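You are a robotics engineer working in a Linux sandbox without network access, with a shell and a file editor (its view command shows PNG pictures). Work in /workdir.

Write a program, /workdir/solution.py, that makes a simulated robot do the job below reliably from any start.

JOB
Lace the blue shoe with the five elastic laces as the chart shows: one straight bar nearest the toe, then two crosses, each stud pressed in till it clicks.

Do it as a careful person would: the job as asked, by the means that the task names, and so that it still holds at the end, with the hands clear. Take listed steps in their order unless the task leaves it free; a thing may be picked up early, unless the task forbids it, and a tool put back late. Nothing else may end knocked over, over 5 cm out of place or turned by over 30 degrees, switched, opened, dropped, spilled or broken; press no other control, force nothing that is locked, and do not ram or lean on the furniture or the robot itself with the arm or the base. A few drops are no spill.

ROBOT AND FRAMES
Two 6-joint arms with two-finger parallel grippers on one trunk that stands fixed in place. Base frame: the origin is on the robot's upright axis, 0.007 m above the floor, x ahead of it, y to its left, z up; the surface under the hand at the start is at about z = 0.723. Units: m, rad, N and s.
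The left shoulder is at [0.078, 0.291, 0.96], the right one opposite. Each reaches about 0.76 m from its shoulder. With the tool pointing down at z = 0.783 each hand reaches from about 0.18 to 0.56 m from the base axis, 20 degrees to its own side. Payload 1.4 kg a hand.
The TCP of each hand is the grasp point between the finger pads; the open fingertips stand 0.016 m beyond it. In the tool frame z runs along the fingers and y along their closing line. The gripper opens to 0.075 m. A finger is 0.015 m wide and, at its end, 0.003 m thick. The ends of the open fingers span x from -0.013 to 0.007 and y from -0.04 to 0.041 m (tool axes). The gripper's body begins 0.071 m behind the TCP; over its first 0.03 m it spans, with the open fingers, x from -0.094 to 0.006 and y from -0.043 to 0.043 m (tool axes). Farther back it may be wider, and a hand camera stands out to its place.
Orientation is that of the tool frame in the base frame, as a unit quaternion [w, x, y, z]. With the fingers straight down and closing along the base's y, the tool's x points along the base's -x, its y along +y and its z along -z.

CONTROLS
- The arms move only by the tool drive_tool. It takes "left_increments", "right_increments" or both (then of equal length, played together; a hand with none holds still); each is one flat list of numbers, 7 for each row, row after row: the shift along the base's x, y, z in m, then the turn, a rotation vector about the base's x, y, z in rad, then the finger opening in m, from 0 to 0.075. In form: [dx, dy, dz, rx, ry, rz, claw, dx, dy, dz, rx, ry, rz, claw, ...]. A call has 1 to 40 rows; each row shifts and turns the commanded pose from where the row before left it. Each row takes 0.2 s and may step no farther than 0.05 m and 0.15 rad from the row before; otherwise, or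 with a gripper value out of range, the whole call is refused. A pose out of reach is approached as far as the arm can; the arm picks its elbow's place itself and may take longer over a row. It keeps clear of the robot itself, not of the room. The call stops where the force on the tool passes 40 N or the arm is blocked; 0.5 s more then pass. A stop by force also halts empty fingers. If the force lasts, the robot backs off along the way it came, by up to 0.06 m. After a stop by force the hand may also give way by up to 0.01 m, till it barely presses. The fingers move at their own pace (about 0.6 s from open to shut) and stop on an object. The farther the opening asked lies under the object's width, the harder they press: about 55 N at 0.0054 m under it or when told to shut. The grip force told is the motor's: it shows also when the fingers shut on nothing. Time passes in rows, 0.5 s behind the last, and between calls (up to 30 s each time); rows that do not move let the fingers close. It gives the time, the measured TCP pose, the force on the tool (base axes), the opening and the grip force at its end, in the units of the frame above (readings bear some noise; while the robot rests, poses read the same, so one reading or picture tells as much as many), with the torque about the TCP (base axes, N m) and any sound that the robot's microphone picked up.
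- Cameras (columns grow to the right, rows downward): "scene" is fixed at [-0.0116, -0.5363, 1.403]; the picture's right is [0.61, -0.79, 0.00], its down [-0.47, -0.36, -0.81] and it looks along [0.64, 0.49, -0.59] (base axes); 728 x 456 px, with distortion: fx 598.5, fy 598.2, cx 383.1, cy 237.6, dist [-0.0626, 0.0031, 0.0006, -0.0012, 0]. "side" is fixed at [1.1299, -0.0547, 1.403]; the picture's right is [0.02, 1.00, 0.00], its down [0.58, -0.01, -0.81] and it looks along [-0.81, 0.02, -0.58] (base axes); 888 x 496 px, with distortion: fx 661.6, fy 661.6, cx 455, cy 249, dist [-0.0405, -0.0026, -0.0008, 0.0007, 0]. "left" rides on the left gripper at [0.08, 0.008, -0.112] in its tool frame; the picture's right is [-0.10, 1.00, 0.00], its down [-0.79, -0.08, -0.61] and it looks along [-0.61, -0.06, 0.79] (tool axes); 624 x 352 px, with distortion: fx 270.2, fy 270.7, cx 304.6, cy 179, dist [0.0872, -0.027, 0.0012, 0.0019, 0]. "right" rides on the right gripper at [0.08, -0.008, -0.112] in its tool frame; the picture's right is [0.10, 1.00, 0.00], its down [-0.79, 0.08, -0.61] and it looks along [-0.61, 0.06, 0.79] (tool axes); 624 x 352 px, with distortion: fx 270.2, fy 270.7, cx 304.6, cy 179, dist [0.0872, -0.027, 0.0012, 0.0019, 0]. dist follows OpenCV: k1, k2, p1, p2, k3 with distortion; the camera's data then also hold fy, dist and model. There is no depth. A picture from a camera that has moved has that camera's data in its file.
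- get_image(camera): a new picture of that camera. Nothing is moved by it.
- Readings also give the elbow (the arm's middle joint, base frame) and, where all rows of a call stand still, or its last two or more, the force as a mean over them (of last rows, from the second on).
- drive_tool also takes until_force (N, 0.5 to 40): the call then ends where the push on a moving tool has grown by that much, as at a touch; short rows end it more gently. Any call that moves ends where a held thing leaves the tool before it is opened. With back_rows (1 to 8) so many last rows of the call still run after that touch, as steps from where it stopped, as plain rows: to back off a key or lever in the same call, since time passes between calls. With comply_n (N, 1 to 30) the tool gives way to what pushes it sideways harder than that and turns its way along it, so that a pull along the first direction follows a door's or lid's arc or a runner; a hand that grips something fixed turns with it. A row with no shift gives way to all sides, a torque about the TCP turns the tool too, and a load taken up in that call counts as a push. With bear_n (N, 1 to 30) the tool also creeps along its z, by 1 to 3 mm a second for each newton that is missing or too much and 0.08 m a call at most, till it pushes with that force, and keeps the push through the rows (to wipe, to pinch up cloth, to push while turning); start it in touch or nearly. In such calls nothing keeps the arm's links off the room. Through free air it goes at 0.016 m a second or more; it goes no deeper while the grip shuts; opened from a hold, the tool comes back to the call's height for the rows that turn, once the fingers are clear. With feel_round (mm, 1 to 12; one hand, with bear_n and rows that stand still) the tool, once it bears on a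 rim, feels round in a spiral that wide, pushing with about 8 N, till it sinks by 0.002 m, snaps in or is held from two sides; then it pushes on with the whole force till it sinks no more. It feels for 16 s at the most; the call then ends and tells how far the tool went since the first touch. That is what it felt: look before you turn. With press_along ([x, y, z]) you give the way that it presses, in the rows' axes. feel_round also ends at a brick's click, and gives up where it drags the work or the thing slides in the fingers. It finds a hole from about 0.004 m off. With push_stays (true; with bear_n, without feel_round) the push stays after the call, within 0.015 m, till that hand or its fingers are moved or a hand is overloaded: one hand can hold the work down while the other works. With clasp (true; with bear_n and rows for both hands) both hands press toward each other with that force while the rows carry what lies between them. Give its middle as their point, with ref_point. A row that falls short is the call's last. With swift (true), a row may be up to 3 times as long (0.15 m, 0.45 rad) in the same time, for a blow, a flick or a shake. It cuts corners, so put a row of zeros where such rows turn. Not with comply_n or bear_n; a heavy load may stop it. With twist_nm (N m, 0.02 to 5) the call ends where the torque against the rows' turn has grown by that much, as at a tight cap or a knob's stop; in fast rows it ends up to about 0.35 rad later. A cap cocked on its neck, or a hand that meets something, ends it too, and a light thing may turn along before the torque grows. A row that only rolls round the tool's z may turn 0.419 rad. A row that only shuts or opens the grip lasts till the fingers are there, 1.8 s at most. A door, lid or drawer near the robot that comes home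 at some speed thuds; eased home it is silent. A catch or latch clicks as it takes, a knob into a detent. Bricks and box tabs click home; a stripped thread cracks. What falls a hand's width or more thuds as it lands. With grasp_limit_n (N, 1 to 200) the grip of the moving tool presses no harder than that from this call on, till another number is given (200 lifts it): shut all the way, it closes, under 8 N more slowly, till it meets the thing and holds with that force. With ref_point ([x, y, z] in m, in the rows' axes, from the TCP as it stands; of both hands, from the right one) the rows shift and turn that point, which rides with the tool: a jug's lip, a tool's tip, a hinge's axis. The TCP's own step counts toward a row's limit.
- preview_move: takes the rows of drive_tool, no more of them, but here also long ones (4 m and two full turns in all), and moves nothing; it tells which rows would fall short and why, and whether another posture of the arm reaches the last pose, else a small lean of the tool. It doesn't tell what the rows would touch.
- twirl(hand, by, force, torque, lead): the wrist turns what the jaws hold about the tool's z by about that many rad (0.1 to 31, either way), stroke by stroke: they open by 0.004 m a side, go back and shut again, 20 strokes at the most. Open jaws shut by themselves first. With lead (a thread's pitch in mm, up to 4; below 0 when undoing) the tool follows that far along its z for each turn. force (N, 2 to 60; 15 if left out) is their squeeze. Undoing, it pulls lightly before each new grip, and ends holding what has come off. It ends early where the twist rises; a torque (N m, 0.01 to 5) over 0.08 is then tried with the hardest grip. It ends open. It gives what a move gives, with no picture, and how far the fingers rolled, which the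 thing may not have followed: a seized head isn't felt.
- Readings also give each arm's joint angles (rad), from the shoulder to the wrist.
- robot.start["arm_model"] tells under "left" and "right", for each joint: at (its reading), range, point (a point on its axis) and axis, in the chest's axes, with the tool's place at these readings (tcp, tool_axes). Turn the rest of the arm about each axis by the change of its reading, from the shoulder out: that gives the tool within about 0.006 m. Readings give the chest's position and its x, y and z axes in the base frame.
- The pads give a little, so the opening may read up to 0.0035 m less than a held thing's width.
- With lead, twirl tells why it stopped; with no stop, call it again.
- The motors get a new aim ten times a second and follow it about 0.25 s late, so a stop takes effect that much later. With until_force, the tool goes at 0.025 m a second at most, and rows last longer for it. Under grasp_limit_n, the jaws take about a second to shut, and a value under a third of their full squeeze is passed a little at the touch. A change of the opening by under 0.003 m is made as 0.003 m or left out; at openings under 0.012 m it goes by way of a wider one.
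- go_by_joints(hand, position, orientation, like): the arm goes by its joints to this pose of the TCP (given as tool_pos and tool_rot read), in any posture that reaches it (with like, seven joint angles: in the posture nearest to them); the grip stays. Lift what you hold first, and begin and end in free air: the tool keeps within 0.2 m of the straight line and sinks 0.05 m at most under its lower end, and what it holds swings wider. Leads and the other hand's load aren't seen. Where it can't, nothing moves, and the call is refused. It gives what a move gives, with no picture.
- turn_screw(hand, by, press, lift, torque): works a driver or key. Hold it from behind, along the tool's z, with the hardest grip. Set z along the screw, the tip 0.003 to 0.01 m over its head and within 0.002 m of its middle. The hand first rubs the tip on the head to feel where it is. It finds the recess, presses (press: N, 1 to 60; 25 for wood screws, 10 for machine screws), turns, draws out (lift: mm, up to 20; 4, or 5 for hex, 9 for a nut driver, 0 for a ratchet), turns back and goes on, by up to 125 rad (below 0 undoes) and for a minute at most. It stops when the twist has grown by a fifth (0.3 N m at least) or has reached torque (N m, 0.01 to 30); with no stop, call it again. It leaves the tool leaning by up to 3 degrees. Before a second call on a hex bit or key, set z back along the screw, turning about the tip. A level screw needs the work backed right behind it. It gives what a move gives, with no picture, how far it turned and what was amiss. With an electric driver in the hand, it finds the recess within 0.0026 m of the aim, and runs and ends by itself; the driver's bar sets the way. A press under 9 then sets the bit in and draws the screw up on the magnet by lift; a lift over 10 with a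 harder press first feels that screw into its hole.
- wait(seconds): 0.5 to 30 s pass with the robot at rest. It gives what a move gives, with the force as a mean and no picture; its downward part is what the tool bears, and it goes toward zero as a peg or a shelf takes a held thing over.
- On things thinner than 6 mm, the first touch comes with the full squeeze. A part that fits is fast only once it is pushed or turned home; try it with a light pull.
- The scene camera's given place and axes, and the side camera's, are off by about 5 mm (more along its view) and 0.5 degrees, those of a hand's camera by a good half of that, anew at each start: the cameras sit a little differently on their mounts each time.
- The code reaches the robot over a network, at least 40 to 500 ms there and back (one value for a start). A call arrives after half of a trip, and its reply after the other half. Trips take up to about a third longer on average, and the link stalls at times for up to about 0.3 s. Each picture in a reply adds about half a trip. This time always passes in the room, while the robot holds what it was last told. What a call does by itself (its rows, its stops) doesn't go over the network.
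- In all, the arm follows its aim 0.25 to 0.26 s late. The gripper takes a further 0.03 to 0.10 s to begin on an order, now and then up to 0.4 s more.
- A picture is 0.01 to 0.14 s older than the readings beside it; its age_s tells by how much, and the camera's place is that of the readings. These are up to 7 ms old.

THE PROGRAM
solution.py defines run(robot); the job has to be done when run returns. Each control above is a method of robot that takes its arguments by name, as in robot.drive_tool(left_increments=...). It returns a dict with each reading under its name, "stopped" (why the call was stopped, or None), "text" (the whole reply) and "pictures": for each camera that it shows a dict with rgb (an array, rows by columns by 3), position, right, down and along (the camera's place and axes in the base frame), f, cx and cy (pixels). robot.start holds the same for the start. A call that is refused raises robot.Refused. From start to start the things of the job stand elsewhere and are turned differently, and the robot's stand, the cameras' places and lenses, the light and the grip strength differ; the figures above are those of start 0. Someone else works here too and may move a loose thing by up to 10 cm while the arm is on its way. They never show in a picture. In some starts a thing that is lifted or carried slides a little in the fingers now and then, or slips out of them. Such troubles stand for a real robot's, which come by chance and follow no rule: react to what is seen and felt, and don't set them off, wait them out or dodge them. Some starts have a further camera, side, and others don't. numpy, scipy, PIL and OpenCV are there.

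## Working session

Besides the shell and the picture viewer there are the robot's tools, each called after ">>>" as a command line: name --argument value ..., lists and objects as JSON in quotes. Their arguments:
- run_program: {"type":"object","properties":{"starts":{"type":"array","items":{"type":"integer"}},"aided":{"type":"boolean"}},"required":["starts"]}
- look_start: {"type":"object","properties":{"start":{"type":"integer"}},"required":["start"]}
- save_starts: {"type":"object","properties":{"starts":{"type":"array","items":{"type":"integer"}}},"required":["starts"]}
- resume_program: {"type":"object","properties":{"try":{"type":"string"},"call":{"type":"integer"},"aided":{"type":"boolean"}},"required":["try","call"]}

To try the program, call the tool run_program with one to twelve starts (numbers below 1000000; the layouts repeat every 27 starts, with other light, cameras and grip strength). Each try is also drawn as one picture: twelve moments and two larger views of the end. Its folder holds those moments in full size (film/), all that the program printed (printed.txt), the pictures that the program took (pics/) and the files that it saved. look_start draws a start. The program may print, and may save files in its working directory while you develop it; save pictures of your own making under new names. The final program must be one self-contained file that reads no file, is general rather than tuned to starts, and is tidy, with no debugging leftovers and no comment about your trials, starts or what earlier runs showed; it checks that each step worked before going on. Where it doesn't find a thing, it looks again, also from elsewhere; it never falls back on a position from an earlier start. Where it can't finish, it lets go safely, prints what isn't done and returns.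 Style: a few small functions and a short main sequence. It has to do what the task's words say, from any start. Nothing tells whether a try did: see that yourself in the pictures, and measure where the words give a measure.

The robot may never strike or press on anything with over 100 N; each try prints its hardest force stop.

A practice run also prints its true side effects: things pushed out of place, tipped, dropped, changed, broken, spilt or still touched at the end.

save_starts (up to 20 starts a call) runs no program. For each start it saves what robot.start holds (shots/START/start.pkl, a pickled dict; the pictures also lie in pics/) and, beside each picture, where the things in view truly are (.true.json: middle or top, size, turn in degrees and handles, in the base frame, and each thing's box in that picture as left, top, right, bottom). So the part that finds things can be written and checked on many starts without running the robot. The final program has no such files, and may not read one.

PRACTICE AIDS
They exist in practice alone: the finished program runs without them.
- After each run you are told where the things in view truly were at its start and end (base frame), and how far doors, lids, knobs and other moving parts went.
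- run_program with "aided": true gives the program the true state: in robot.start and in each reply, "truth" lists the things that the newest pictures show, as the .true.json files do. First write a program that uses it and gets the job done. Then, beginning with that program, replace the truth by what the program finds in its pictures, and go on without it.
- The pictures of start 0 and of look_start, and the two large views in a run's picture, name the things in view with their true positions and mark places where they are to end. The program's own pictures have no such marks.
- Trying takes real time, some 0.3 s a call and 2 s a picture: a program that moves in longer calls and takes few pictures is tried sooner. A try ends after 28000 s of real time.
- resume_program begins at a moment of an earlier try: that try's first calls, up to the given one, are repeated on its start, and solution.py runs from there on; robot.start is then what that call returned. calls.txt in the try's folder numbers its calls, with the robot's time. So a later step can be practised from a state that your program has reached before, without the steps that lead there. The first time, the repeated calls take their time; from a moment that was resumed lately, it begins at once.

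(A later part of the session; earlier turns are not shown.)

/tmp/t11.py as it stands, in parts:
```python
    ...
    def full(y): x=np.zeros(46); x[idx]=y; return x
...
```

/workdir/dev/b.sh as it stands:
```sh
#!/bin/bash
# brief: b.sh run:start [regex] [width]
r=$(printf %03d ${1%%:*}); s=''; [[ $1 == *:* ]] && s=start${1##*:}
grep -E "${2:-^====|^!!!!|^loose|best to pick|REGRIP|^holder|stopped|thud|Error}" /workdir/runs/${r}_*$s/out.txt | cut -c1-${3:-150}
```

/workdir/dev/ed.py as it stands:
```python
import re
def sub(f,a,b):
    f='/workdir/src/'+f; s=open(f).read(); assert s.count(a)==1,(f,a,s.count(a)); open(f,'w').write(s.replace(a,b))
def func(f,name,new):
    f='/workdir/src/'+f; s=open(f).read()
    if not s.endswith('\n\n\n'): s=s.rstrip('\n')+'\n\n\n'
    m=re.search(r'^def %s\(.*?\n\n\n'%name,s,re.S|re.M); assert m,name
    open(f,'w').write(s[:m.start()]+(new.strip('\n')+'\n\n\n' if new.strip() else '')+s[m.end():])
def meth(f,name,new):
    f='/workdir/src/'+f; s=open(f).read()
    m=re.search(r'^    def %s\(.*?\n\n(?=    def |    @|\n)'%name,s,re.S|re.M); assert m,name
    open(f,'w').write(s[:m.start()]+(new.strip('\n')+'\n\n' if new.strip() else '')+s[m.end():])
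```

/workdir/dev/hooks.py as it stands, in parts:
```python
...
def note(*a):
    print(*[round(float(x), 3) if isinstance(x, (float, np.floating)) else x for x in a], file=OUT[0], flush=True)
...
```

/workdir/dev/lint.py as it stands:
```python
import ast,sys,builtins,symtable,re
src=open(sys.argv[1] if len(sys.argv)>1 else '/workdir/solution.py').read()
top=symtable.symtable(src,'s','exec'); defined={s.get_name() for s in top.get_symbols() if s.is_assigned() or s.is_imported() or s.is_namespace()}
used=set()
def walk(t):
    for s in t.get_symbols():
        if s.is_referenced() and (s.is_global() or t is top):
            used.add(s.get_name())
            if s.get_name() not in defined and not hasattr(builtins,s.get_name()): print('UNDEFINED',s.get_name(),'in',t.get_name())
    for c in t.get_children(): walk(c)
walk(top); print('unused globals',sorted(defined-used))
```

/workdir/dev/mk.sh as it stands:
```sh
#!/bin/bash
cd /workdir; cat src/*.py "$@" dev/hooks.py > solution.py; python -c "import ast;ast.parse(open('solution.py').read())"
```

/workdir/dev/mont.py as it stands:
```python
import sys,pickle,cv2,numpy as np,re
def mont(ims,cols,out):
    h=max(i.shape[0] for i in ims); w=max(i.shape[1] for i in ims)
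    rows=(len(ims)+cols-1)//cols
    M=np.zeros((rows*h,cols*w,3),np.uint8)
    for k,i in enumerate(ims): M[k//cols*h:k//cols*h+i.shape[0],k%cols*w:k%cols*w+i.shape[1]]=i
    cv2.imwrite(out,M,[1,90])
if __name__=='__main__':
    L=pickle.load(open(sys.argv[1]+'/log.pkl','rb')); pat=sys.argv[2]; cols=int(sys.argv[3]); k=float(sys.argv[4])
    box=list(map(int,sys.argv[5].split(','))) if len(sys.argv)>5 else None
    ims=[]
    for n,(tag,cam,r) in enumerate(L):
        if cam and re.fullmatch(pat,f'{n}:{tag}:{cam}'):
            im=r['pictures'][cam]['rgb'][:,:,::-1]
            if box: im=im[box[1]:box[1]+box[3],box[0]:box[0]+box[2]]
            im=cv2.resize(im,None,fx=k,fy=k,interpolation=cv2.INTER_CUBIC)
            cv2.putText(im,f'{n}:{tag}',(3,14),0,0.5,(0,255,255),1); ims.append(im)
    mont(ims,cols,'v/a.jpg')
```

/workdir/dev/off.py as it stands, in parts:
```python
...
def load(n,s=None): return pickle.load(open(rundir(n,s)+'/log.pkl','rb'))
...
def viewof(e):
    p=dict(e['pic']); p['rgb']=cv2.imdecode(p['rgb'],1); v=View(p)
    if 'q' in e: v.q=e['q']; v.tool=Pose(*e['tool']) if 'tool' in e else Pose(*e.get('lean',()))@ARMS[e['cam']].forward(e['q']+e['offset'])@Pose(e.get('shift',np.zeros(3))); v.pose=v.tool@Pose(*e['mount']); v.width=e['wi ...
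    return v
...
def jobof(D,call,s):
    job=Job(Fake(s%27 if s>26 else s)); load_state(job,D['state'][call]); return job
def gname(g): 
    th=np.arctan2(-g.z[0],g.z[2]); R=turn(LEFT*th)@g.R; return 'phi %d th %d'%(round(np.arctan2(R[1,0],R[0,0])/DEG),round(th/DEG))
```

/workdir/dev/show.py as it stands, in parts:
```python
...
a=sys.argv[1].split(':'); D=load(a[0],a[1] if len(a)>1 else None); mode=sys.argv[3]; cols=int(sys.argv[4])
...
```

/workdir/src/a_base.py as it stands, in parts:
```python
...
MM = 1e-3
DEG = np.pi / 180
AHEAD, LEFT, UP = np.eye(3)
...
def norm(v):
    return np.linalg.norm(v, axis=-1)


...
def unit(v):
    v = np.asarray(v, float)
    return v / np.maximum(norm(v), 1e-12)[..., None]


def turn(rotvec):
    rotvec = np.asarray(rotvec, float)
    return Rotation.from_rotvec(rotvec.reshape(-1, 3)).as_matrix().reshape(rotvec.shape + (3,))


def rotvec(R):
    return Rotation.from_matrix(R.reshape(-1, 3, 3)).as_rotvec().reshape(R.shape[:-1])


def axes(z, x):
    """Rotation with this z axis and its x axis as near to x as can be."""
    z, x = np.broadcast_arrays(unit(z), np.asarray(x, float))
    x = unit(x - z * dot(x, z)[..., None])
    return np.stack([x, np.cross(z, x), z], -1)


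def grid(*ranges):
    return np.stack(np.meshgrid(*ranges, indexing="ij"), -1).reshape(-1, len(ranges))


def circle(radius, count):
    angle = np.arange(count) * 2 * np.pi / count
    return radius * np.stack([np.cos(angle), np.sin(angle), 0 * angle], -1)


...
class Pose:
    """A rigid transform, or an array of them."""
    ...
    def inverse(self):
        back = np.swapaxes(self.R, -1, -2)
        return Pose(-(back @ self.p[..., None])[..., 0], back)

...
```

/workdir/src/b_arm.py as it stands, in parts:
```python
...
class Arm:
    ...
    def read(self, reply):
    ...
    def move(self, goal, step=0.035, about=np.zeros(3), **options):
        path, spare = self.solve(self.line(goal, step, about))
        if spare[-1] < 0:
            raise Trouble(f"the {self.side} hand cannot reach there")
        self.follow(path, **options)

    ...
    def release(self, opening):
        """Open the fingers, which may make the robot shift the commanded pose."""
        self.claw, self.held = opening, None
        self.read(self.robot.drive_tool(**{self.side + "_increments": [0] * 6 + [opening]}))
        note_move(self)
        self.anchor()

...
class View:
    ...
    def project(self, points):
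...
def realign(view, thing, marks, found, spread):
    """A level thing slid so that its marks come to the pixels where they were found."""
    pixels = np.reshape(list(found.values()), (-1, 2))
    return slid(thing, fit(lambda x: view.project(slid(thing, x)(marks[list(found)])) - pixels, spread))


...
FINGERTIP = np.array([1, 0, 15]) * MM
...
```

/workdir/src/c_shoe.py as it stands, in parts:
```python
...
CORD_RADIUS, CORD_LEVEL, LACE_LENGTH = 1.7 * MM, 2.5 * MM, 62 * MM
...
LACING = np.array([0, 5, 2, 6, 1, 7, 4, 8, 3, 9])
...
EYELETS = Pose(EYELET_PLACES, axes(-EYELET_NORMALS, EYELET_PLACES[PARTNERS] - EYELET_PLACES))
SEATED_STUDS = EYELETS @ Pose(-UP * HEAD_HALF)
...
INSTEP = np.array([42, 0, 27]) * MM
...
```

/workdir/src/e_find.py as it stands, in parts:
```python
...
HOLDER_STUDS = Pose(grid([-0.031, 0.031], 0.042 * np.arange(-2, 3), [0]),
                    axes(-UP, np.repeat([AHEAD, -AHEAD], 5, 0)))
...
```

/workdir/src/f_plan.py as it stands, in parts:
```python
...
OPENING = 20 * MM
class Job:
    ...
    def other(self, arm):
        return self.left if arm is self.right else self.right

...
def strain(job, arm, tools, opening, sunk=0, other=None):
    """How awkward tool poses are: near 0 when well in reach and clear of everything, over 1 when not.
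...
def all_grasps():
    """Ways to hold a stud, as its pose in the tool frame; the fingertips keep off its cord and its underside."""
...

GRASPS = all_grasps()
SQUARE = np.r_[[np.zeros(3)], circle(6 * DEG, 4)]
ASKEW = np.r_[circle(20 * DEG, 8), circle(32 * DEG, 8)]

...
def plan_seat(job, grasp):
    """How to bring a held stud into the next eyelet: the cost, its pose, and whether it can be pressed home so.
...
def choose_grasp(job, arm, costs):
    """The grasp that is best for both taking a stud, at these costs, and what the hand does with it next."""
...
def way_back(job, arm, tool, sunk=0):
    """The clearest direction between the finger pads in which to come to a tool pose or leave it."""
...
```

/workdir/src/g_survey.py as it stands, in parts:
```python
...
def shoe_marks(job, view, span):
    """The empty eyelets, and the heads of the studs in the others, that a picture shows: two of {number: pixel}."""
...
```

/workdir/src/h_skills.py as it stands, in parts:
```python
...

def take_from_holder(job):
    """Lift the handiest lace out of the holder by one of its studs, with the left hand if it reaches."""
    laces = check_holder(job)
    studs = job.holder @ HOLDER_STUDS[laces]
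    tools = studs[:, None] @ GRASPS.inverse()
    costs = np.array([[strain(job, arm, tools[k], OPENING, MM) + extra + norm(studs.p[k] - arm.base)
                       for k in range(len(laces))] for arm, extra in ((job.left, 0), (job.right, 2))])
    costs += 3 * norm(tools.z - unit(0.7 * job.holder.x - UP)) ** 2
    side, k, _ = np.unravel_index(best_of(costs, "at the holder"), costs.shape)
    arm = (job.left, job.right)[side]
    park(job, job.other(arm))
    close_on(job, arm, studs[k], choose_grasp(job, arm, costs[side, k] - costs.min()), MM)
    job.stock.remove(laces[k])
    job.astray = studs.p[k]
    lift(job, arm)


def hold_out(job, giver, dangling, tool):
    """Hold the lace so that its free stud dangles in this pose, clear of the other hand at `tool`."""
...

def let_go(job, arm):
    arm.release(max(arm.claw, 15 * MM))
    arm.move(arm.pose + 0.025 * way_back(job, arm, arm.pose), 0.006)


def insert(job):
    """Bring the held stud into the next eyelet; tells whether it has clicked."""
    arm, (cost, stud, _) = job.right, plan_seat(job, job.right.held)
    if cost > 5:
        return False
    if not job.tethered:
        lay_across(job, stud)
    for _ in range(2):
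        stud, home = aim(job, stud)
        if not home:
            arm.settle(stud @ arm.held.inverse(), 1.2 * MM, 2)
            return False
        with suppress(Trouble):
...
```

```bash
cd /workdir && cat > /tmp/t4.py <<'E'
exec(open('/workdir/dev/off.py').read())
import io
for s in (3,5,1):
    D=load(28,s); calls=sorted(D['state'])
    for e in D['log']:
        if 'check_seated' in e['tag']:
            nxt=[c for c in calls if c>=e['call']]
            if not nxt: continue
            job=jobof(D,nxt[0],s); v=viewof(e); OUT[0]=io.StringIO()
            rings,heads=shoe_marks(job,v,14); M=np.r_[EYELETS.p, SEATED_STUDS.p]
            shoe = realign(v, job.shoe, M, rings | heads, [0.01, 0.01, 0.1 * MM, 0.03])
            print(s,e['call'],job.seated,sorted(rings),sorted(heads),job.shoe.R.T @ (shoe(INSTEP) - job.shoe(INSTEP)) * 1e3, round(rotvec(shoe.R @ job.shoe.R.T)[2] / DEG,1), norm(v.project(shoe(M[list(rings | heads)])) - list((rings | heads).values())).round(1),[l.split()[-1] for l in OUT[0].getvalue().strip().split('\n')])
E
python /tmp/t4.py
cat > /tmp/t5.py <<'E'
exec(open('/workdir/dev/off.py').read())
OUT[0]=open('/dev/null','w')
D=load(28,3); job=jobof(D,43,3)
res=[]
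def best_of(c,w): res.append(np.min(c)); return np.argmin(c)
def travel(*a): pass
for giver in (job.left,job.right):
    taker=job.other(giver); giver.width=0.01; taker.width=0.05
    dangling = Pose([0.45, 0.2 * taker.sign, job.holder.p[2] + 0.155], axes([0.1, taker.sign, -0.1], UP))
    costs = strain(job, taker, dangling @ GRASPS.inverse(), OPENING, other=Pose()); t=time.time()
    g=choose_grasp(job, taker, costs); tool = dangling @ g.inverse(); print(giver.side,'taker',gname(g),res[-1],time.time()-t)
    G=np.arange(len(GRASPS.p)).reshape(24,-1)
    for i in range(0,24,3):
        row=[]
        for j in list(range(0,37,4))+[38,41,43]:
            giver.held=GRASPS[G[i,j]]; hold_out(job,giver,dangling,tool); row.append(min(res[-1],99))
        print('  spin',i*15,np.round(row,1))
E
python /tmp/t5.py
```

```text
3 90 [0] [1, 2, 3, 4, 5, 6, 7, 8, 9] [10] [-0.46 -0.01  0.  ] 0.1 [0.3 0.  0.3 0.1 0.2 0.3 0.4 0.2 0.2 1.1] ['0.739']
3 127 [0, 5] [1, 2, 3, 4, 6, 7, 8, 9] [10, 15] [0.96 0.01 0.  ] 0.0 [0.3 0.1 0.1 0.2 0.2 0.1 0.1 0.1 0.6 0.6] ['0.771', '0.817']
3 206 [0, 5, 2] [1, 3, 4, 7, 8, 9] [10, 12, 15] [-0.17 -0.05  0.  ] -0.2 [0.4 0.1 0.1 0.2 0.1 0.1 0.5 1.4 0.6] ['0.771', '0.993', '0.854']
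3 240 [0, 5, 2, 6] [1, 3, 4, 7, 8, 9] [10, 12, 15, 16] [1.34 0.05 0.01] -0.1 [0.2 0.3 0.1 0.4 0.2 0.1 0.7 1.  1.2 1.4] ['0.829', '0.899', '0.787', '0.796']
3 288 [0, 5, 2, 6, 7] [3, 4, 8, 9] [10, 12, 15, 16, 17] [ 0.13 -0.12  0.01] -0.2 [0.1 0.2 0.1 0.1 0.8 1.2 0.7 1.3 0.7] ['0.777', '0.912', '0.796', '0.8', '0.978']
3 316 [0, 5, 2, 6, 7, 1] [3, 4, 8, 9] [10, 11, 12, 15, 16, 17] [1.66 0.05 0.01] -0.4 [0.1 0.1 0.5 0.4 1.  0.2 1.4 1.1 1.3 1. ] ['0.834', '0.803', '0.943', '0.813', '0.82', '0.893']
3 369 [0, 5, 2, 6, 7, 1, 4] [3, 8, 9] [10, 11, 12, 14, 15, 16, 17] [ 1.77 -0.16  0.01] -0.8 [0.5 0.1 0.2 0.7 0.4 1.2 1.9 1.  1.3 0.9] ['0.807', '0.861', '0.972', '0.909', '0.778', '0.855', '0.85']
3 398 [0, 5, 2, 6, 7, 1, 4, 8] [3] [10, 11, 12, 14, 15, 16, 17, 18] [ 1.06 -0.01  0.01] 0.0 [0.3 0.9 0.6 1.3 2.3 1.  1.3 1.4 1.6] ['0.798', '0.876', '0.962', '0.902', '0.789', '0.843', '0.804', '0.807']
5 90 [0] [1, 2, 3, 4, 5, 6, 7, 8, 9] [10] [ 0.59 -0.14  0.  ] 0.7 [0.2 0.1 0.2 0.3 0.4 0.3 0.2 0.1 0.1 1.3] ['0.836']
5 123 [0, 5] [1, 2, 3, 4, 6, 7, 8, 9] [10, 15] [ 1.44 -0.09  0.01] 0.7 [0.3 0.2 0.3 0.2 0.2 0.2 0.5 0.2 0.9 0.5] ['0.87', '0.708']
5 167 [0, 5, 2] [1, 3, 4, 7, 8, 9] [10, 12, 15] [ 1.27 -0.26  0.  ] 0.5 [0.2 0.3 0.2 0.2 0.2 0.2 0.7 1.2 0.8] ['0.865', '0.835', '0.717']
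5 243 [0, 5, 2, 6] [1, 3, 4, 7, 8, 9] [10, 12, 15, 16] [-2.25  1.17  0.  ] 0.7 [0.1 0.1 0.3 0.2 0.1 0.2 0.7 0.7 1.4 0.2] ['0.824', '0.872', '0.711', '0.786']
1 91 [0] [1, 2, 3, 4, 5, 6, 7, 8, 9] [10] [-0.59 -0.29  0.01] 0.1 [0.5 0.  0.2 0.2 0.7 0.2 0.2 0.1 0.1 1.3] ['0.808']
1 120 [0, 5] [1, 2, 3, 4, 6, 7, 8, 9] [10, 15] [ 0.4  -0.03  0.01] 0.2 [0.1 0.2 0.2 0.2 0.5 0.3 0.1 0.3 1.2 0.8] ['0.888', '0.88']
1 172 [0, 5, 2] [1, 3, 4, 7, 8, 9] [10, 12, 15] [ 0.51 -0.48  0.01] 0.3 [0.4 0.2 0.4 0.4 0.2 0.2 0.8 1.1 1. ] ['0.893', '0.99', '0.836']
1 208 [0, 5, 2, 6] [1, 3, 4, 7, 8, 9] [10, 12, 15, 16] [ 1.48 -0.82  0.01] 0.1 [0.6 0.  0.3 0.1 0.1 0.2 0.8 1.2 1.6 0.8] ['0.868', '0.935', '0.807', '0.83']
1 254 [0, 5, 2, 6, 7] [3, 8, 9] [10, 12, 15, 16, 17] [ 1.21 -0.62  0.01] 0.2 [0.4 0.2 0.1 1.  1.1 1.3 0.9 0.4] ['0.823', '0.916', '0.786', '0.805', '1.023']
1 318 [0, 5, 2, 6, 7, 1] [3, 4, 8, 9] [10, 11, 12, 15, 16, 17] [5.18 2.67 0.01] -0.6 [0.3 0.8 0.5 0.9 2.1 0.2 7.4 0.3 0.4 1.4] ['0.796', '0.783', '0.502', '0.63', '0.731', '0.815']
1 368 [0, 5, 2, 6, 7, 1, 4] [3, 8, 9] [10, 11, 12, 14, 15, 16, 17] [4.66 2.24 0.01] -1.0 [0.2 0.1 0.4 1.5 0.4 1.8 0.9 1.1 0.7 1.1] ['0.848', '0.796', '0.886', '0.951', '0.798', '0.819', '0.864']
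left taker phi 90 th -5 0.03292644467251181 0.7949948310852051
  spin 0 [41.8 55.5 99.  99.   1.8  1.3  0.9  0.8  0.8  0.8  0.8  1.2  3.6]
  spin 45 [99.  99.  99.  99.  24.1 99.  99.   1.3  1.2  1.2  1.3  2.7 99. ]
  spin 90 [99.   7.5  3.4  3.7  8.6 50.4 99.  25.   3.8  2.9  2.5  2.3  2.5]
  spin 135 [ 1.3  1.3  1.3  1.4  1.5  2.1 11.8 31.4  7.1  5.3  3.   1.2  1.4]
  spin 180 [ 0.9  0.9  0.9  0.9  1.3  2.1 99.  99.  99.  16.9  4.6  1.   0.8]
  spin 225 [ 1.3  1.2  1.2  1.2  1.8  3.2 99.  99.  99.  99.  99.   4.   1.3]
  spin 270 [ 2.9  2.6  2.3  2.2  2.2  2.5  3.2  3.9 99.  99.   2.5 99.   2.7]
  spin 315 [5.9 4.8 4.5 2.2 1.8 1.5 1.3 1.2 1.3 1.3 1.3 1.4 5.3]
right taker phi 105 th 10 0.007165716315178959 0.0004353523254394531
  spin 0 [99.  99.  99.  99.   2.2  1.7  1.2  0.9  1.   1.2  1.1  2.3  3.9]
  spin 45 [22.6 23.3  5.8  4.1  1.9  1.5  1.3  1.4  1.3  1.6  2.1  2.3  7.5]
  spin 90 [ 3.7  3.4  3.   2.9  3.2  3.2  3.5  4.1  4.9  4.2  3.5 99.   3.4]
  spin 135 [ 1.8  1.6  1.7  1.7  2.8  4.8 99.  99.  99.  99.  99.   3.7  1.9]
  spin 180 [ 1.2  1.   0.9  1.2  1.6  6.4 99.  99.  99.  99.   4.2  1.6  1.2]
  spin 225 [ 1.7  1.7  1.5  1.7  8.6 13.4 61.8 38.  29.4  6.4  3.   2.3  2.2]
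  spin 270 [ 4.3  4.2  4.4 40.  43.5 42.4 99.  33.   4.   3.7  3.3  2.6  3.4]
  spin 315 [99.  99.  99.  99.  99.  99.  99.   1.4  1.5  1.8  1.9  3.3 99. ]
```

```bash
cd /workdir && python - <<'E'
exec(open('dev/ed.py').read())
func('h_skills.py','hold_out','''
def plan_meeting(job, giver):
    """Where to pass a lace on: the poses of its dangling stud, of the giving hand and of the taking one."""
    taker = job.other(giver)
    aside, slant, high = grid([0.2, 0.08], [0.1, 0.7, 1.6, -0.3], [0.155, 0.21]).T[..., None]
    dangling = Pose(0.45 * AHEAD + taker.sign * aside * LEFT + (job.holder.p[2] + high) * UP,
                    axes(slant * AHEAD + [0, taker.sign, -0.1], UP))
    grasp = choose_grasp(job, taker, strain(job, taker, dangling[0] @ GRASPS.inverse(), OPENING, other=Pose()))
    taking = dangling @ grasp.inverse()
    bends = np.vstack([circle(bend, 24) for bend in (0.1, 0.6, 1.1, 1.5)])
    lifts = UP * (LACE_LENGTH - 0.004 * norm(bends)[:, None] ** 2) - 0.01 * np.cross(UP, bends)
    held = Pose(dangling.p[:, None] + lifts, turn(bends) @ axes(dangling.z * [1, 1, 0], -UP)[:, None])
    giving = held @ giver.held.inverse()
    costs = np.array([strain(job, giver, giving[k], 0.03, other=tool) + 0.5 * (1 + giving.z[k] @ tool.z)
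                      + 0.5 * abs(bends @ dangling.z[k]) + 0.8 * (k > 0)
                      + strain(job, taker, tool + np.outer([0, -0.05], tool.z), OPENING, other=Pose()).sum()
                      for k, tool in enumerate(taking)])
    k, bend = np.unravel_index(best_of(costs, "to pass the lace on"), costs.shape)
    note("meeting", k, bend)
    return dangling[k], giving[k, bend], taking[k]
''')
sub('h_skills.py','''    dangling = Pose([0.45, 0.2 * taker.sign, job.holder.p[2] + 0.155], axes([0.1, taker.sign, -0.1], UP))
    costs = strain(job, taker, dangling @ GRASPS.inverse(), OPENING, other=Pose())
    tool = dangling @ choose_grasp(job, taker, costs).inverse()
    hold_out(job, giver, dangling, tool)
''','''    dangling, giving, tool = plan_meeting(job, giver)
    travel(job, giver, giving)
''')
E
cat > /tmp/t5.py <<'E'
exec(open('/workdir/dev/off.py').read())
OUT[0]=open('/dev/null','w')
D=load(28,3); job=jobof(D,43,3)
res=[]
def best_of(c,w): res.append((np.min(c),np.argmin(c)//96)); return np.argmin(c)
import functools
cg=choose_grasp; cache={}
def choose_grasp(job,arm,c):
    if arm.side not in cache: cache[arm.side]=cg(job,arm,c)
    return cache[arm.side]
for giver,first in ((job.left,0),(job.left,5),(job.right,0)):
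    taker=job.other(giver); giver.width=0.01; taker.width=0.05; cache.clear(); job.order=((LACING+first)%10).tolist()
    G=np.arange(len(GRASPS.p)).reshape(24,-1); print(giver.side,first)
    for i in range(0,24,3):
        row=[]
        for j in list(range(0,37,4))+[38,41,43]:
            giver.held=GRASPS[G[i,j]]; plan_meeting(job,giver); row.append('%4.1f/%-2d'%(min(res[-1][0],99),res[-1][1]))
        print('  spin %3d'%(i*15),*row)
E
time python /tmp/t5.py
```

```text
left 0
  spin   0 26.8/9  19.1/5  30.6/5   3.1/5   1.9/0   1.3/0   1.0/0   0.9/0   0.9/0   0.9/0   0.8/0   1.3/0   3.7/0 
  spin  45 99.0/0  99.0/0  99.0/0   4.1/4   3.3/4   2.7/3   2.4/3   1.4/0   1.2/0   1.3/0   1.3/0   2.7/0  99.0/0 
  spin  90  4.4/4   4.3/2   3.4/0   3.8/0   4.0/8   4.6/5   3.0/4   3.1/4   3.4/2   3.0/0   2.5/0   2.3/0   2.6/0 
  spin 135  1.4/0   1.3/0   1.4/0   1.5/0   1.5/0   2.2/0   4.2/8   7.6/5   7.1/0   5.3/0   3.0/0   1.3/0   1.4/0 
  spin 180  1.0/0   0.9/0   0.9/0   1.0/0   1.3/0   2.1/0  30.0/13 31.8/3  44.2/5   9.6/8   4.0/8   1.1/0   0.9/0 
  spin 225  1.4/0   1.3/0   1.3/0   1.2/0   1.8/0   3.1/4   4.6/4   7.5/4  99.0/0  99.0/0  99.0/0   2.5/8   1.4/0 
  spin 270  2.9/0   2.6/0   2.4/0   2.2/0   2.2/0   2.5/0   3.2/0   3.8/4   4.3/4   4.5/4   2.6/0   3.1/3   2.7/0 
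  spin 315  6.0/0   4.8/0   4.4/5   2.2/0   1.8/0   1.5/0   1.3/0   1.3/0   1.3/0   1.4/0   1.3/0   1.4/0   4.3/13
left 5
  spin   0 40.8/5  44.6/5  37.5/5   3.7/4   2.0/0   1.5/0   1.1/0   0.8/0   0.9/0   1.1/0   1.1/0   2.5/0   3.7/0 
  spin  45 99.0/0  99.0/0  99.0/0   5.0/4   3.7/4   3.2/4   2.8/12  1.4/0   1.4/0   1.6/0   1.8/0   3.4/0  99.0/0 
  spin  90  5.5/2   6.6/2   3.9/0   5.5/8  30.0/6   4.9/5   3.4/4   3.6/4   4.0/2   3.7/0   3.4/0   2.7/0   3.3/0 
  spin 135  1.6/0   1.5/0   1.4/0   1.5/0   3.6/6   6.5/6  10.0/5  12.7/5  14.8/5   6.4/0   3.1/0   2.3/8   1.8/0 
  spin 180  1.2/0   0.9/0   0.9/0   1.1/0   1.5/0   4.0/2  35.0/5  42.1/3  38.3/11  7.4/8   4.0/0   1.6/0   1.2/0 
  spin 225  1.7/0   1.4/0   1.5/0   1.6/0   2.6/0   3.6/4   4.7/4  11.0/4  99.0/0  99.0/0  99.0/0   2.9/8   1.8/0 
  spin 270  3.6/0   3.3/0   2.9/0   2.9/0   3.1/0   3.3/0   3.8/0   4.3/4   4.7/4   5.4/4   3.0/0   4.3/2   3.4/0 
  spin 315 11.3/13 17.6/3   5.6/13  3.9/4   1.9/0   1.5/0   1.3/0   1.3/0   1.3/0   1.6/0   1.7/0   2.3/0   5.4/4 
right 0
  spin   0 58.1/5  50.4/13 29.3/3   3.7/2   2.2/0   1.7/0   1.3/0   0.9/0   1.0/0   1.2/0   1.2/0   2.3/0   3.9/0 
  spin  45 12.1/13 14.1/13  5.8/0   4.1/0   1.9/0   1.6/0   1.3/0   1.5/0   1.3/0   1.6/0   2.1/0   2.3/0   5.0/4 
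  spin  90  3.7/0   3.4/0   3.0/0   2.9/0   3.2/0   3.3/0   3.5/0   4.1/0   4.8/4   4.2/0   3.5/0   3.9/2   3.4/0 
  spin 135  1.8/0   1.6/0   1.7/0   1.7/0   2.8/0   3.6/4   5.0/4   9.3/4  99.0/0  99.0/0  99.0/0   3.1/8   1.9/0 
  spin 180  1.2/0   1.0/0   0.9/0   1.2/0   1.7/0   3.6/2  28.5/5  39.4/3  88.4/3   6.9/8   4.2/0   1.7/0   1.2/0 
  spin 225  1.7/0   1.7/0   1.5/0   1.7/0   2.8/6   5.3/6   8.4/5  20.8/5  17.6/5   6.4/0   3.1/0   2.3/8   2.2/0 
  spin 270  4.3/0   4.2/0   4.4/0   4.7/8  23.8/6   4.8/4   3.4/4   3.7/4   4.0/0   3.8/0   3.4/0   2.6/0   3.4/0 
  spin 315 99.0/0  99.0/0  99.0/0   4.7/4   3.7/4   3.2/4   2.6/10  1.4/0   1.5/0   1.8/0   1.9/0   3.2/6  99.0/0 
real	0m41.003s
user	0m38.659s
sys	0m1.884s
```

```bash
cd /workdir && python - <<'E'
exec(open('dev/ed.py').read())
func('h_skills.py','plan_meeting','')
func('f_plan.py','choose_grasp','''
def meeting_places(job, taker):
    """Poses in which a stud may dangle for this hand to take it, the handiest first."""
    pegs = grid([0.1, 0.7, 1.6], [taker.sign], [-0.1])
    return Pose([0.45, 0.2 * taker.sign, job.holder.p[2] + 0.155], axes(pegs, UP))


def plan_meeting(job, giver, held, grasp):
    """How to hold a lace out for the other hand's grasp: the cost, the dangling stud's pose and the giver's."""
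    taker = job.other(giver)
    dangling = meeting_places(job, taker)
    bends = np.vstack([circle(bend, 24) for bend in (0.1, 0.6, 1.1, 1.5)])
    lifts = UP * (LACE_LENGTH - 0.004 * norm(bends)[:, None] ** 2) - 0.01 * np.cross(UP, bends)
    tools = Pose(dangling.p[:, None] + lifts, turn(bends) @ axes(dangling.z * [1, 1, 0], -UP)[:, None]) @ held.inverse()
    costs = np.array([strain(job, giver, tools[k], 0.03, other=taking) + 0.5 * (1 + tools.z[k] @ taking.z)
                      + strain(job, taker, taking + np.outer([0, -0.05], taking.z), OPENING, other=Pose()).sum()
                      + 0.5 * abs(bends @ dangling.z[k]) + 0.8 * (k > 0)
                      for k, taking in enumerate(dangling @ grasp.inverse())])
    k, bend = np.unravel_index(costs.argmin(), costs.shape)
    return costs.min(), dangling[k], tools[k, bend]


def onward_cost(job, arm, grasp):
    """How awkward it is to go on with a stud in this grasp: to seat it, or else to pass it on or put it down."""
    if arm is job.left:
        return plan_meeting(job, arm, grasp, PLAIN_GRASP)[0] / 2
    cost = plan_seat(job, grasp)[0]
    if job.tethered or cost < 2.5:
        return min(cost, 4)
    return min(cost, 2.5 + plan_meeting(job, arm, grasp, PLAIN_GRASP)[0] / 2)


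def choose_grasp(job, arm, costs):
    """The grasp that is best for both taking a stud, at these costs, and going on with it."""
    totals = np.full(len(costs), np.inf)
    for k in np.argsort(costs):
        if costs[k] < min(totals.min(), 6):
            totals[k] = costs[k] + onward_cost(job, arm, GRASPS[k])
    return GRASPS[best_of(0.8 * totals, "to take hold of the stud")]
''')
sub('f_plan.py','GRASPS = all_grasps()\n','GRASPS = all_grasps()\nPLAIN_GRASP = Pose(FINGERTIP, axes(UP, LEFT))\n')
sub('h_skills.py','''    dangling, giving, tool = plan_meeting(job, giver)
    travel(job, giver, giving)
''','''    tools = meeting_places(job, taker)[0] @ GRASPS.inverse()
    grasp = choose_grasp(job, taker, strain(job, taker, tools, OPENING, other=Pose()) + 1 - GRASPS.z[:, 2])
    cost, dangling, giving = plan_meeting(job, giver, giver.held, grasp)
    note("meeting", cost, dangling.z)
    if cost > 7:
        return put_down(job, giver)
    tool = dangling @ grasp.inverse()
    travel(job, giver, giving)
''')
sub('h_skills.py','''def take_from_holder(job):''','''def let_go(job, arm):
    arm.release(max(arm.claw, 15 * MM))
    arm.move(arm.pose + 0.025 * way_back(job, arm, arm.pose), 0.006)


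def put_down(job, arm):
    """Lay the held lace on the bare table, drawing it out straight on the way down."""
    job.astray = np.array([0.38, 0, job.holder.p[2] - 0.006])
    out = unit(job.astray - arm.base)
    R = axes(out - 0.6 * UP, -out)
    tool = Pose(job.astray - R @ FINGERTIP, R)
    travel(job, arm, tool + (0.07 * UP + 0.04 * AHEAD))
    arm.move(tool, 0.008)
    let_go(job, arm)


def take_from_holder(job):''')
s=open('src/h_skills.py').read()
i=s.rindex('def let_go'); j=s.index('\n\n\n',i)+3
open('src/h_skills.py','w').write(s[:i]+s[j:])
E
dev/mk.sh; python dev/lint.py
cat > /tmp/t5.py <<'E'
exec(open('/workdir/dev/off.py').read())
OUT[0]=open('/dev/null','w')
D=load(28,3); job=jobof(D,43,3)
res=[]
def best_of(c,w): res.append(np.min(c)); return np.argmin(c)
for first in (0,5):
  job.order=((LACING+first)%10).tolist(); giver=job.left; giver.held=GRASPS[12*45+11]; print(gname(giver.held))
  for _ in range(3):
    taker=job.other(giver); giver.width=0.01; taker.width=0.05; t=time.time()
    tools = meeting_places(job, taker)[0] @ GRASPS.inverse()
    grasp = choose_grasp(job, taker, strain(job, taker, tools, OPENING, other=Pose()) + 1 - GRASPS.z[:, 2])
    cost, dangling, giving = plan_meeting(job, giver, giver.held, grasp)
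    print(first,giver.side,gname(grasp),res[-1],cost,dangling.z,time.time()-t); taker.held=grasp; giver=taker
# holder reach on all layouts
job.order=LACING.tolist()
for s in range(27):
    T=[t for t in json.load(open(f'/workdir/shots/{s}/pics/000_scene.true.json'))['things'] if t['name']=='lace stud']
    if len(T)<10: print(s,len(T)); continue
    P=np.array([t['centre'] for t in T]); x=unit((P[1]-P[0])*[1,1,0]); x*=np.sign(x[0]); job.holder=Pose(P.mean(0)+3*MM*UP,axes(UP,x)); job.shoe=Pose([0.5,-0.5,0.8])
    studs = job.holder @ HOLDER_STUDS[:5]; tools = studs[:, None] @ GRASPS.inverse()
    costs = np.array([[strain(job, arm, tools[k], OPENING, MM, other=Pose()) + extra + norm(studs.p[k] - arm.base) for k in range(5)] for arm, extra in ((job.left, 0), (job.right, 2))])+3 * norm(tools.z - unit(0.7 * job.holder.x - UP)) ** 2
    print(s,job.holder.p,costs.min(2).ravel(),gname(GRASPS[costs[0,0].argmin()]))
E
time python /tmp/t5.py
```

```text
UNDEFINED SAVED in note_resume
unused globals ['contextlib', 'time']
phi 180 th -35
0 left phi 90 th 0 0.035453309651793774 0.9851824895085517 [ 0.1   0.99 -0.1 ] 0.36827707290649414
0 right phi -150 th -10 0.3416223475958446 1.4627577291316567 [ 0.1  -0.99 -0.1 ] 3.8927860260009766
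0 left phi 90 th 0 0.035453309651793774 1.7828438587144468 [ 0.1   0.99 -0.1 ] 0.32834458351135254
phi 180 th -35
5 left phi -90 th 0 0.023725953081197095 0.9267871388920721 [ 0.1   0.99 -0.1 ] 0.2272505760192871
5 right phi -150 th -10 0.3416223475958446 23.43702671244521 [ 0.85 -0.53 -0.05] 3.8726823329925537
5 left phi -90 th 0 0.023725953081197095 1.9068470860301132 [ 0.1   0.99 -0.1 ] 0.2473752498626709
0 [0.54 0.05 0.74] [0.77 0.75 0.73 0.71 0.7  2.74 2.76 2.78 2.83 2.99] phi 180 th -30
1 [0.61 0.06 0.75] [    0.79     0.79     0.78     0.78     0.79     2.8      2.94     3.3      4.09 33353.42] phi 180 th -30
2 [0.62 0.17 0.76] [7.36e-01 7.45e-01 7.57e-01 7.72e-01 7.92e-01 3.74e+00 4.72e+00 2.45e+09      inf      inf] phi 180 th -30
3 [ 0.62 -0.06  0.75] [1.49 1.16 1.01 0.91 0.83 2.75 2.77 2.79 2.86 3.  ] phi 165 th -50
4 [ 0.57 -0.02  0.76] [1.   0.86 0.79 0.76 0.74 2.73 2.74 2.76 2.78 2.82] phi 165 th -40
5 [0.57 0.14 0.76] [0.8  0.75 0.72 0.7  0.67 2.85 2.92 2.94 3.08 3.22] phi 180 th -35
6 [0.59 0.04 0.75] [0.82 0.79 0.77 0.76 0.75 2.77 2.8  2.89 3.05 3.46] phi 180 th -35
7 [ 0.57 -0.12  0.76] [1.77 1.2  1.   0.89 0.81 2.7  2.71 2.73 2.75 2.78] phi 150 th -50
8 [0.56 0.13 0.75] [0.75 0.74 0.72 0.71 0.7  2.81 2.91 3.13 3.54 6.37] phi 180 th -30
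9 [ 0.57 -0.03  0.74] [0.86 0.82 0.79 0.78 0.77 2.72 2.74 2.77 2.81 2.98] phi 180 th -35
10 [0.59 0.11 0.75] [0.81 0.77 0.75 0.73 0.72 2.83 2.91 3.01 3.21 3.79] phi 180 th -35
11 [0.57 0.14 0.76] [    0.75     0.74     0.72     0.71     0.7      2.82     2.98     3.17     3.75 33352.82] phi 180 th -30
12 [0.62 0.05 0.75] [8.09e-01 7.98e-01 7.95e-01 7.95e-01 8.00e-01 2.81e+00 2.98e+00 3.39e+00 4.13e+00 2.45e+09] phi 180 th -30
13 [0.65 0.06 0.75] [9.16e-01 8.51e-01 8.34e-01 8.29e-01 8.29e-01 2.90e+00 3.14e+00 3.70e+00 3.34e+04 1.37e+14] phi 180 th -40
14 [0.6  0.02 0.75] [0.79 0.79 0.79 0.8  0.81 2.75 2.83 3.2  3.74 4.77] phi 180 th -30
15 [ 0.56 -0.05  0.75] [0.88 0.82 0.79 0.78 0.77 2.7  2.73 2.75 2.79 2.9 ] phi 180 th -35
16 [0.57 0.   0.74] [0.83 0.79 0.78 0.76 0.75 2.74 2.76 2.79 2.84 3.  ] phi 180 th -35
17 [0.6  0.09 0.75] [0.79 0.77 0.76 0.75 0.74 2.8  2.9  3.12 3.53 5.55] phi 180 th -30
18 [0.53 0.22 0.74] [7.10e-01 6.91e-01 6.75e-01 6.61e-01 6.52e-01 2.94e+00 3.15e+00 3.52e+00 3.34e+04 2.45e+09] phi 180 th -30
19 [0.56 0.02 0.74] [0.79 0.77 0.76 0.76 0.75 2.73 2.76 2.8  2.97 3.39] phi 180 th -30
20 [ 0.56 -0.08  0.74] [1.28 1.   0.86 0.8  0.78 2.71 2.72 2.74 2.76 2.78] phi 165 th -45
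21 [0.57 0.12 0.76] [    0.73     0.73     0.72     0.72     0.72     2.8      2.97     3.39     4.11 33354.19] phi 180 th -30
22 [0.6  0.03 0.74] [0.99 0.85 0.8  0.78 0.76 2.79 2.8  2.84 2.99 3.17] phi 165 th -40
23 [0.59 0.03 0.74] [0.97 0.82 0.79 0.77 0.75 2.78 2.8  2.83 2.93 3.15] phi 180 th -40
24 [0.55 0.05 0.75] [0.8  0.77 0.74 0.72 0.7  2.76 2.77 2.79 2.83 2.99] phi 180 th -35
25 [0.57 0.04 0.75] [0.82 0.78 0.76 0.74 0.72 2.76 2.78 2.8  2.87 3.  ] phi 180 th -35
26 [0.61 0.03 0.74] [0.81 0.8  0.79 0.79 0.79 2.77 2.88 3.1  3.52 4.8 ] phi 180 th -30
real	0m13.577s
user	0m13.275s
sys	0m0.364s
```

>>> run_program --starts '[29,30,31,33]' --aided true

```text
start 29: the program ran to its end; ended at 1219 s after 468 calls; force stops 0; side effects: none; picture: runs/033_start29/film.png
truly, at the start (base frame, m): orange elastic lace middle [0.612, 0.054, 0.74]; lace stud middle [0.586, 0.069, 0.74], turned -121.0 degrees; lace stud middle [0.639, 0.038, 0.74], turned 59.0 degrees; orange elastic lace middle [0.591, 0.017, 0.74]; lace stud middle [0.564, 0.033, 0.74], turned -121.0 degrees; lace stud middle [0.618, 0.002, 0.74], turned 59.0 degrees; orange elastic lace middle [0.569, -0.019, 0.74]; lace stud middle [0.543, -0.003, 0.74], turned -121.0 degrees; lace stud middle [0.596, -0.034, 0.74], turned 59.0 degrees; orange elastic lace middle [0.548, -0.055, 0.74]; lace stud middle [0.521, -0.039, 0.74], turned -121.0 degrees; lace stud middle [0.574, -0.071, 0.74], turned 59.0 degrees; orange elastic lace middle [0.526, -0.091, 0.74]; lace stud middle [0.5, -0.075, 0.74], turned -121.0 degrees; lace stud middle [0.553, -0.107, 0.74], turned 59.0 degrees; blue shoe tongue middle [0.43, -0.387, 0.824], turned to -6.5 degrees (shut -43.0, open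 0.0)
truly, at the end (base frame, m): orange elastic lace middle [0.407, -0.388, 0.831]; lace stud middle [0.395, -0.401, 0.827], turned -156.0 degrees; lace stud middle [0.421, -0.362, 0.834], turned 141.0 degrees; orange elastic lace middle [0.386, -0.377, 0.815]; lace stud middle [0.38, -0.397, 0.819], turned -15.0 degrees; lace stud middle [0.391, -0.354, 0.818], turned 167.0 degrees; orange elastic lace middle [0.404, -0.381, 0.828]; lace stud middle [0.409, -0.405, 0.835], turned 10.0 degrees; lace stud middle [0.406, -0.358, 0.826], turned -170.0 degrees; orange elastic lace middle [0.548, -0.054, 0.74]; lace stud middle [0.521, -0.039, 0.74], turned -121.0 degrees; lace stud middle [0.574, -0.07, 0.74], turned 59.0 degrees; orange elastic lace middle [0.526, -0.091, 0.74]; lace stud middle [0.499, -0.075, 0.74], turned -120.0 degrees; lace stud middle [0.553, -0.106, 0.74], turned 59.0 degrees; lace holder middle [0.569, -0.018, 0.73], turned -120.0 degrees
truly, parts that move: blue shoe tongue turns from -43 (shut) to 0 (open) degrees: -6.5 at the start, -6.6 to -6.5 on the way, -6.6 at the end
Trying again: the laces in the holder cannot be made out.
Trying again: the laces in the holder cannot be made out.
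Trying again: the laces in the holder cannot be made out.
Trying again: the laces in the holder cannot be made out.
Trying again: the laces in the holder cannot be made out.
Trying again: the laces in the holder cannot be made out.
_TROUBLES', 5): raise RuntimeError('enough')
                                                       ^^^^^^^^^^^^^^^^^^^^^^^^^^^^
RuntimeError: enough

start 30: the program ran to its end; ended at 1184 s after 555 calls; force stops 0; side effects: none; picture: runs/033_start30/film.png
truly, at the start (base frame, m): orange elastic lace middle [0.633, 0.019, 0.742]; lace stud middle [0.603, 0.025, 0.742], turned -100.0 degrees; lace stud middle [0.664, 0.014, 0.742], turned 80.0 degrees; orange elastic lace middle [0.626, -0.022, 0.742]; lace stud middle [0.595, -0.017, 0.742], turned -100.0 degrees; lace stud middle [0.656, -0.028, 0.742], turned 80.0 degrees; orange elastic lace middle [0.618, -0.063, 0.742]; lace stud middle [0.588, -0.058, 0.742], turned -100.0 degrees; lace stud middle [0.649, -0.069, 0.742], turned 80.0 degrees; orange elastic lace middle [0.611, -0.105, 0.742]; lace stud middle [0.58, -0.099, 0.742], turned -100.0 degrees; lace stud middle [0.641, -0.11, 0.742], turned 80.0 degrees; orange elastic lace middle [0.603, -0.146, 0.742]; lace stud middle [0.573, -0.141, 0.742], turned -100.0 degrees; lace stud middle [0.634, -0.152, 0.742], turned 80.0 degrees; blue shoe tongue middle [0.456, -0.383, 0.826], turned to -6.5 degrees (shut -43.0, open 0.0)
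truly, at the end (base frame, m): orange elastic lace middle [0.436, -0.378, 0.83]; lace stud middle [0.422, -0.398, 0.829], turned -38.0 degrees; lace stud middle [0.448, -0.358, 0.837], turned 141.0 degrees; orange elastic lace middle [0.416, -0.375, 0.819]; lace stud middle [0.407, -0.395, 0.821], turned -28.0 degrees; lace stud middle [0.418, -0.351, 0.821], turned 168.0 degrees; orange elastic lace middle [0.438, -0.379, 0.833]; lace stud middle [0.436, -0.402, 0.837], turned -5.0 degrees; lace stud middle [0.433, -0.354, 0.829], turned -170.0 degrees; orange elastic lace middle [0.468, -0.387, 0.848]; lace stud middle [0.452, -0.406, 0.845], turned -49.0 degrees; lace stud middle [0.48, -0.364, 0.846], turned 150.0 degrees; orange elastic lace middle [0.466, -0.387, 0.851]; lace stud middle [0.468, -0.412, 0.847], turned 23.0 degrees; lace stud middle [0.463, -0.362, 0.845], turned -176.0 degrees; blue shoe tongue middle [0.458, -0.384, 0.826], turned to -6.6 degrees (shut -43.0, open 0.0)
truly, parts that move: blue shoe tongue turns from -43 (shut) to 0 (open) degrees: -6.5 at the start, -6.7 to -6.5 on the way, -6.6 at the end

start 31: the program ran to its end; ended at 607 s after 266 calls; force stops 0; side effects: none; picture: runs/033_start31/film.png
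truly, at the start (base frame, m): orange elastic lace middle [0.565, 0.062, 0.74]; lace stud middle [0.534, 0.061, 0.74], turned -89.0 degrees; lace stud middle [0.596, 0.062, 0.74], turned 91.0 degrees; orange elastic lace middle [0.566, 0.02, 0.74]; lace stud middle [0.535, 0.019, 0.74], turned -89.0 degrees; lace stud middle [0.597, 0.02, 0.74], turned 91.0 degrees; orange elastic lace middle [0.567, -0.022, 0.74]; lace stud middle [0.536, -0.023, 0.74], turned -89.0 degrees; lace stud middle [0.598, -0.022, 0.74], turned 91.0 degrees; orange elastic lace middle [0.568, -0.064, 0.74]; lace stud middle [0.537, -0.065, 0.74], turned -89.0 degrees; lace stud middle [0.599, -0.064, 0.74], turned 91.0 degrees; orange elastic lace middle [0.569, -0.106, 0.74]; lace stud middle [0.538, -0.107, 0.74], turned -89.0 degrees; lace stud middle [0.6, -0.106, 0.74], turned 91.0 degrees; blue shoe tongue middle [0.413, -0.471, 0.824], turned to -6.5 degrees (shut -43.0, open 0.0)
truly, at the end (base frame, m): orange elastic lace middle [0.565, 0.062, 0.74]; lace stud middle [0.534, 0.061, 0.74], turned -89.0 degrees; lace stud middle [0.596, 0.063, 0.74], turned 91.0 degrees; orange elastic lace middle [0.364, -0.45, 0.816]; lace stud middle [0.377, -0.432, 0.818], turned 161.0 degrees; lace stud middle [0.361, -0.474, 0.818], turned -23.0 degrees; orange elastic lace middle [0.567, -0.022, 0.74]; lace stud middle [0.536, -0.023, 0.74], turned -89.0 degrees; lace stud middle [0.598, -0.021, 0.74], turned 91.0 degrees; orange elastic lace middle [0.568, -0.064, 0.74]; lace stud middle [0.537, -0.065, 0.74], turned -89.0 degrees; lace stud middle [0.599, -0.063, 0.74], turned 91.0 degrees; orange elastic lace middle [0.569, -0.106, 0.74]; lace stud middle [0.538, -0.107, 0.74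], turned -89.0 degrees; lace stud middle [0.599, -0.105, 0.74], turned 91.0 degrees; lace holder middle [0.567, -0.022, 0.73], turned -89.0 degrees
truly, parts that move: blue shoe tongue turns from -43 (shut) to 0 (open) degrees: -6.5 at the start, -6.5 to -6.5 on the way, -6.5 at the end
Trying again: the laces in the holder cannot be made out.
Trying again: the laces in the holder cannot be made out.
Trying again: the laces in the holder cannot be made out.
Trying again: the laces in the holder cannot be made out.
Trying again: the laces in the holder cannot be made out.
Trying again: the laces in the holder cannot be made out.
_TROUBLES', 5): raise RuntimeError('enough')
                                                       ^^^^^^^^^^^^^^^^^^^^^^^^^^^^
RuntimeError: enough

start 33: the program ran to its end; ended at 594 s after 265 calls; force stops 0; side effects: none; picture: runs/033_start33/film.png
truly, at the start (base frame, m): orange elastic lace middle [0.601, 0.125, 0.753]; lace stud middle [0.57, 0.128, 0.753], turned -96.0 degrees; lace stud middle [0.632, 0.122, 0.753], turned 84.0 degrees; orange elastic lace middle [0.597, 0.083, 0.753]; lace stud middle [0.566, 0.087, 0.753], turned -96.0 degrees; lace stud middle [0.628, 0.08, 0.753], turned 84.0 degrees; orange elastic lace middle [0.593, 0.042, 0.753]; lace stud middle [0.562, 0.045, 0.753], turned -96.0 degrees; lace stud middle [0.623, 0.039, 0.753], turned 84.0 degrees; orange elastic lace middle [0.588, 0.0, 0.753]; lace stud middle [0.558, 0.003, 0.753], turned -96.0 degrees; lace stud middle [0.619, -0.003, 0.753], turned 84.0 degrees; orange elastic lace middle [0.584, -0.042, 0.753]; lace stud middle [0.554, -0.039, 0.753], turned -96.0 degrees; lace stud middle [0.615, -0.045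, 0.753], turned 84.0 degrees; blue shoe tongue middle [0.562, -0.316, 0.837], turned to -6.5 degrees (shut -43.0, open 0.0)
truly, at the end (base frame, m): orange elastic lace middle [0.601, 0.125, 0.753]; lace stud middle [0.57, 0.128, 0.753], turned -96.0 degrees; lace stud middle [0.632, 0.122, 0.753], turned 84.0 degrees; orange elastic lace middle [0.51, -0.32, 0.83]; lace stud middle [0.513, -0.297, 0.831], turned -159.0 degrees; lace stud middle [0.517, -0.342, 0.832], turned 3.0 degrees; orange elastic lace middle [0.593, 0.042, 0.753]; lace stud middle [0.562, 0.045, 0.753], turned -96.0 degrees; lace stud middle [0.624, 0.038, 0.753], turned 84.0 degrees; orange elastic lace middle [0.589, 0.0, 0.753]; lace stud middle [0.558, 0.003, 0.753], turned -96.0 degrees; lace stud middle [0.619, -0.003, 0.753], turned 84.0 degrees; orange elastic lace middle [0.584, -0.042, 0.753]; lace stud middle [0.554, -0.039, 0.753], turned -96.0 degrees; lace stud middle [0.615, -0.045, 0.753], turned 84.0 degrees; lace holder middle [0.593, 0.042, 0.743], turned -96.0 degrees
truly, parts that move: blue shoe tongue turns from -43 (shut) to 0 (open) degrees: -6.5 at the start, -6.5 to -6.5 on the way, -6.5 at the end
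Trying again: the laces in the holder cannot be made out.
Trying again: the laces in the holder cannot be made out.
Trying again: the laces in the holder cannot be made out.
Trying again: the laces in the holder cannot be made out.
Trying again: the laces in the holder cannot be made out.
Trying again: the laces in the holder cannot be made out.
_TROUBLES', 5): raise RuntimeError('enough')
                                                       ^^^^^^^^^^^^^^^^^^^^^^^^^^^^
RuntimeError: enough
```

```bash
cd /workdir && for s in 29 31 33; do dev/b.sh 33:$s "^holder" | head -7; echo; done; python dev/show.py 33:31 "holder_view" full 2 v/b.jpg; python - <<'E'
exec(open('/workdir/dev/off.py').read())
ims=[]
for s,k in ((31,6),(33,6),(29,8),(29,9)):
    D=load(33,s); L=[e for e in D['log'] if 'holder_view' in e['tag']]
    ims.append(viewof(L[k]).rgb.astype(np.uint8)[:,:,::-1].copy())
mont(ims,2,'v/a.jpg')
E
```

```text
holder [569.41 -20.92 739.25] [0, 1, 2, 3, 4, 5, 6, 7, 8, 9] [0, 1, 2, 3, 4]
holder [569.43 -20.71 739.34] [0, 1, 2, 4, 5, 7, 9] [0, 1, 2, 4]
holder [570.01 -21.35 739.38] [0, 1, 2, 5, 7] [0, 1, 2]
holder [570.62 -23.01 739.39] [0, 1, 5] [0, 1]
holder [573.79 -22.75 739.4 ] [0, 1, 5] [0, 1]
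holder [574.34 -25.35 739.42] [0, 1, 5] [0, 1]
holder [572.46 -21.48 739.39] [0, 1, 5] [0, 1]

holder [570.17 -21.55 743.18] [0, 1, 2, 3, 5, 6, 7, 8] [0, 1, 2, 3, 4]
holder [569.99 -21.62 743.15] [0, 1, 2, 6, 7] [0, 1, 2, 4]
holder [570.42 -21.35 743.16] [0, 1, 2, 5, 6, 7] [0, 1, 2, 4]
holder [569.88 -21.62 743.13] [0, 1, 2, 6, 7] [0, 1, 2, 4]
holder [569.95 -21.76 743.16] [0, 1, 2, 6, 7] [0, 1, 2, 4]
holder [570.29 -21.75 743.15] [0, 1, 2, 6, 7] [0, 1, 2, 4]
holder [570.28 -21.25 743.16] [0, 1, 2, 5, 6, 7] [0, 1, 2, 4]

holder [593.05  40.01 760.05] [0, 1, 2, 3, 5, 6, 7, 8] [0, 1, 2, 3, 4]
holder [593.73  40.06 760.02] [0, 1, 2, 5, 6, 7] [0, 1, 2, 4]
holder [594.19  40.03 760.03] [0, 1, 2, 6, 7] [0, 1, 2, 4]
holder [592.98  39.68 760.03] [0, 1, 2, 5, 6, 7] [0, 1, 2, 4]
holder [593.77  40.2  760.03] [0, 1, 2, 6, 7] [0, 1, 2, 4]
holder [593.55  39.87 760.02] [0, 1, 2, 5, 6, 7] [0, 1, 2, 4]
holder [593.71  39.66 760.03] [0, 1, 2, 6, 7] [0, 1, 2, 4]

30
```

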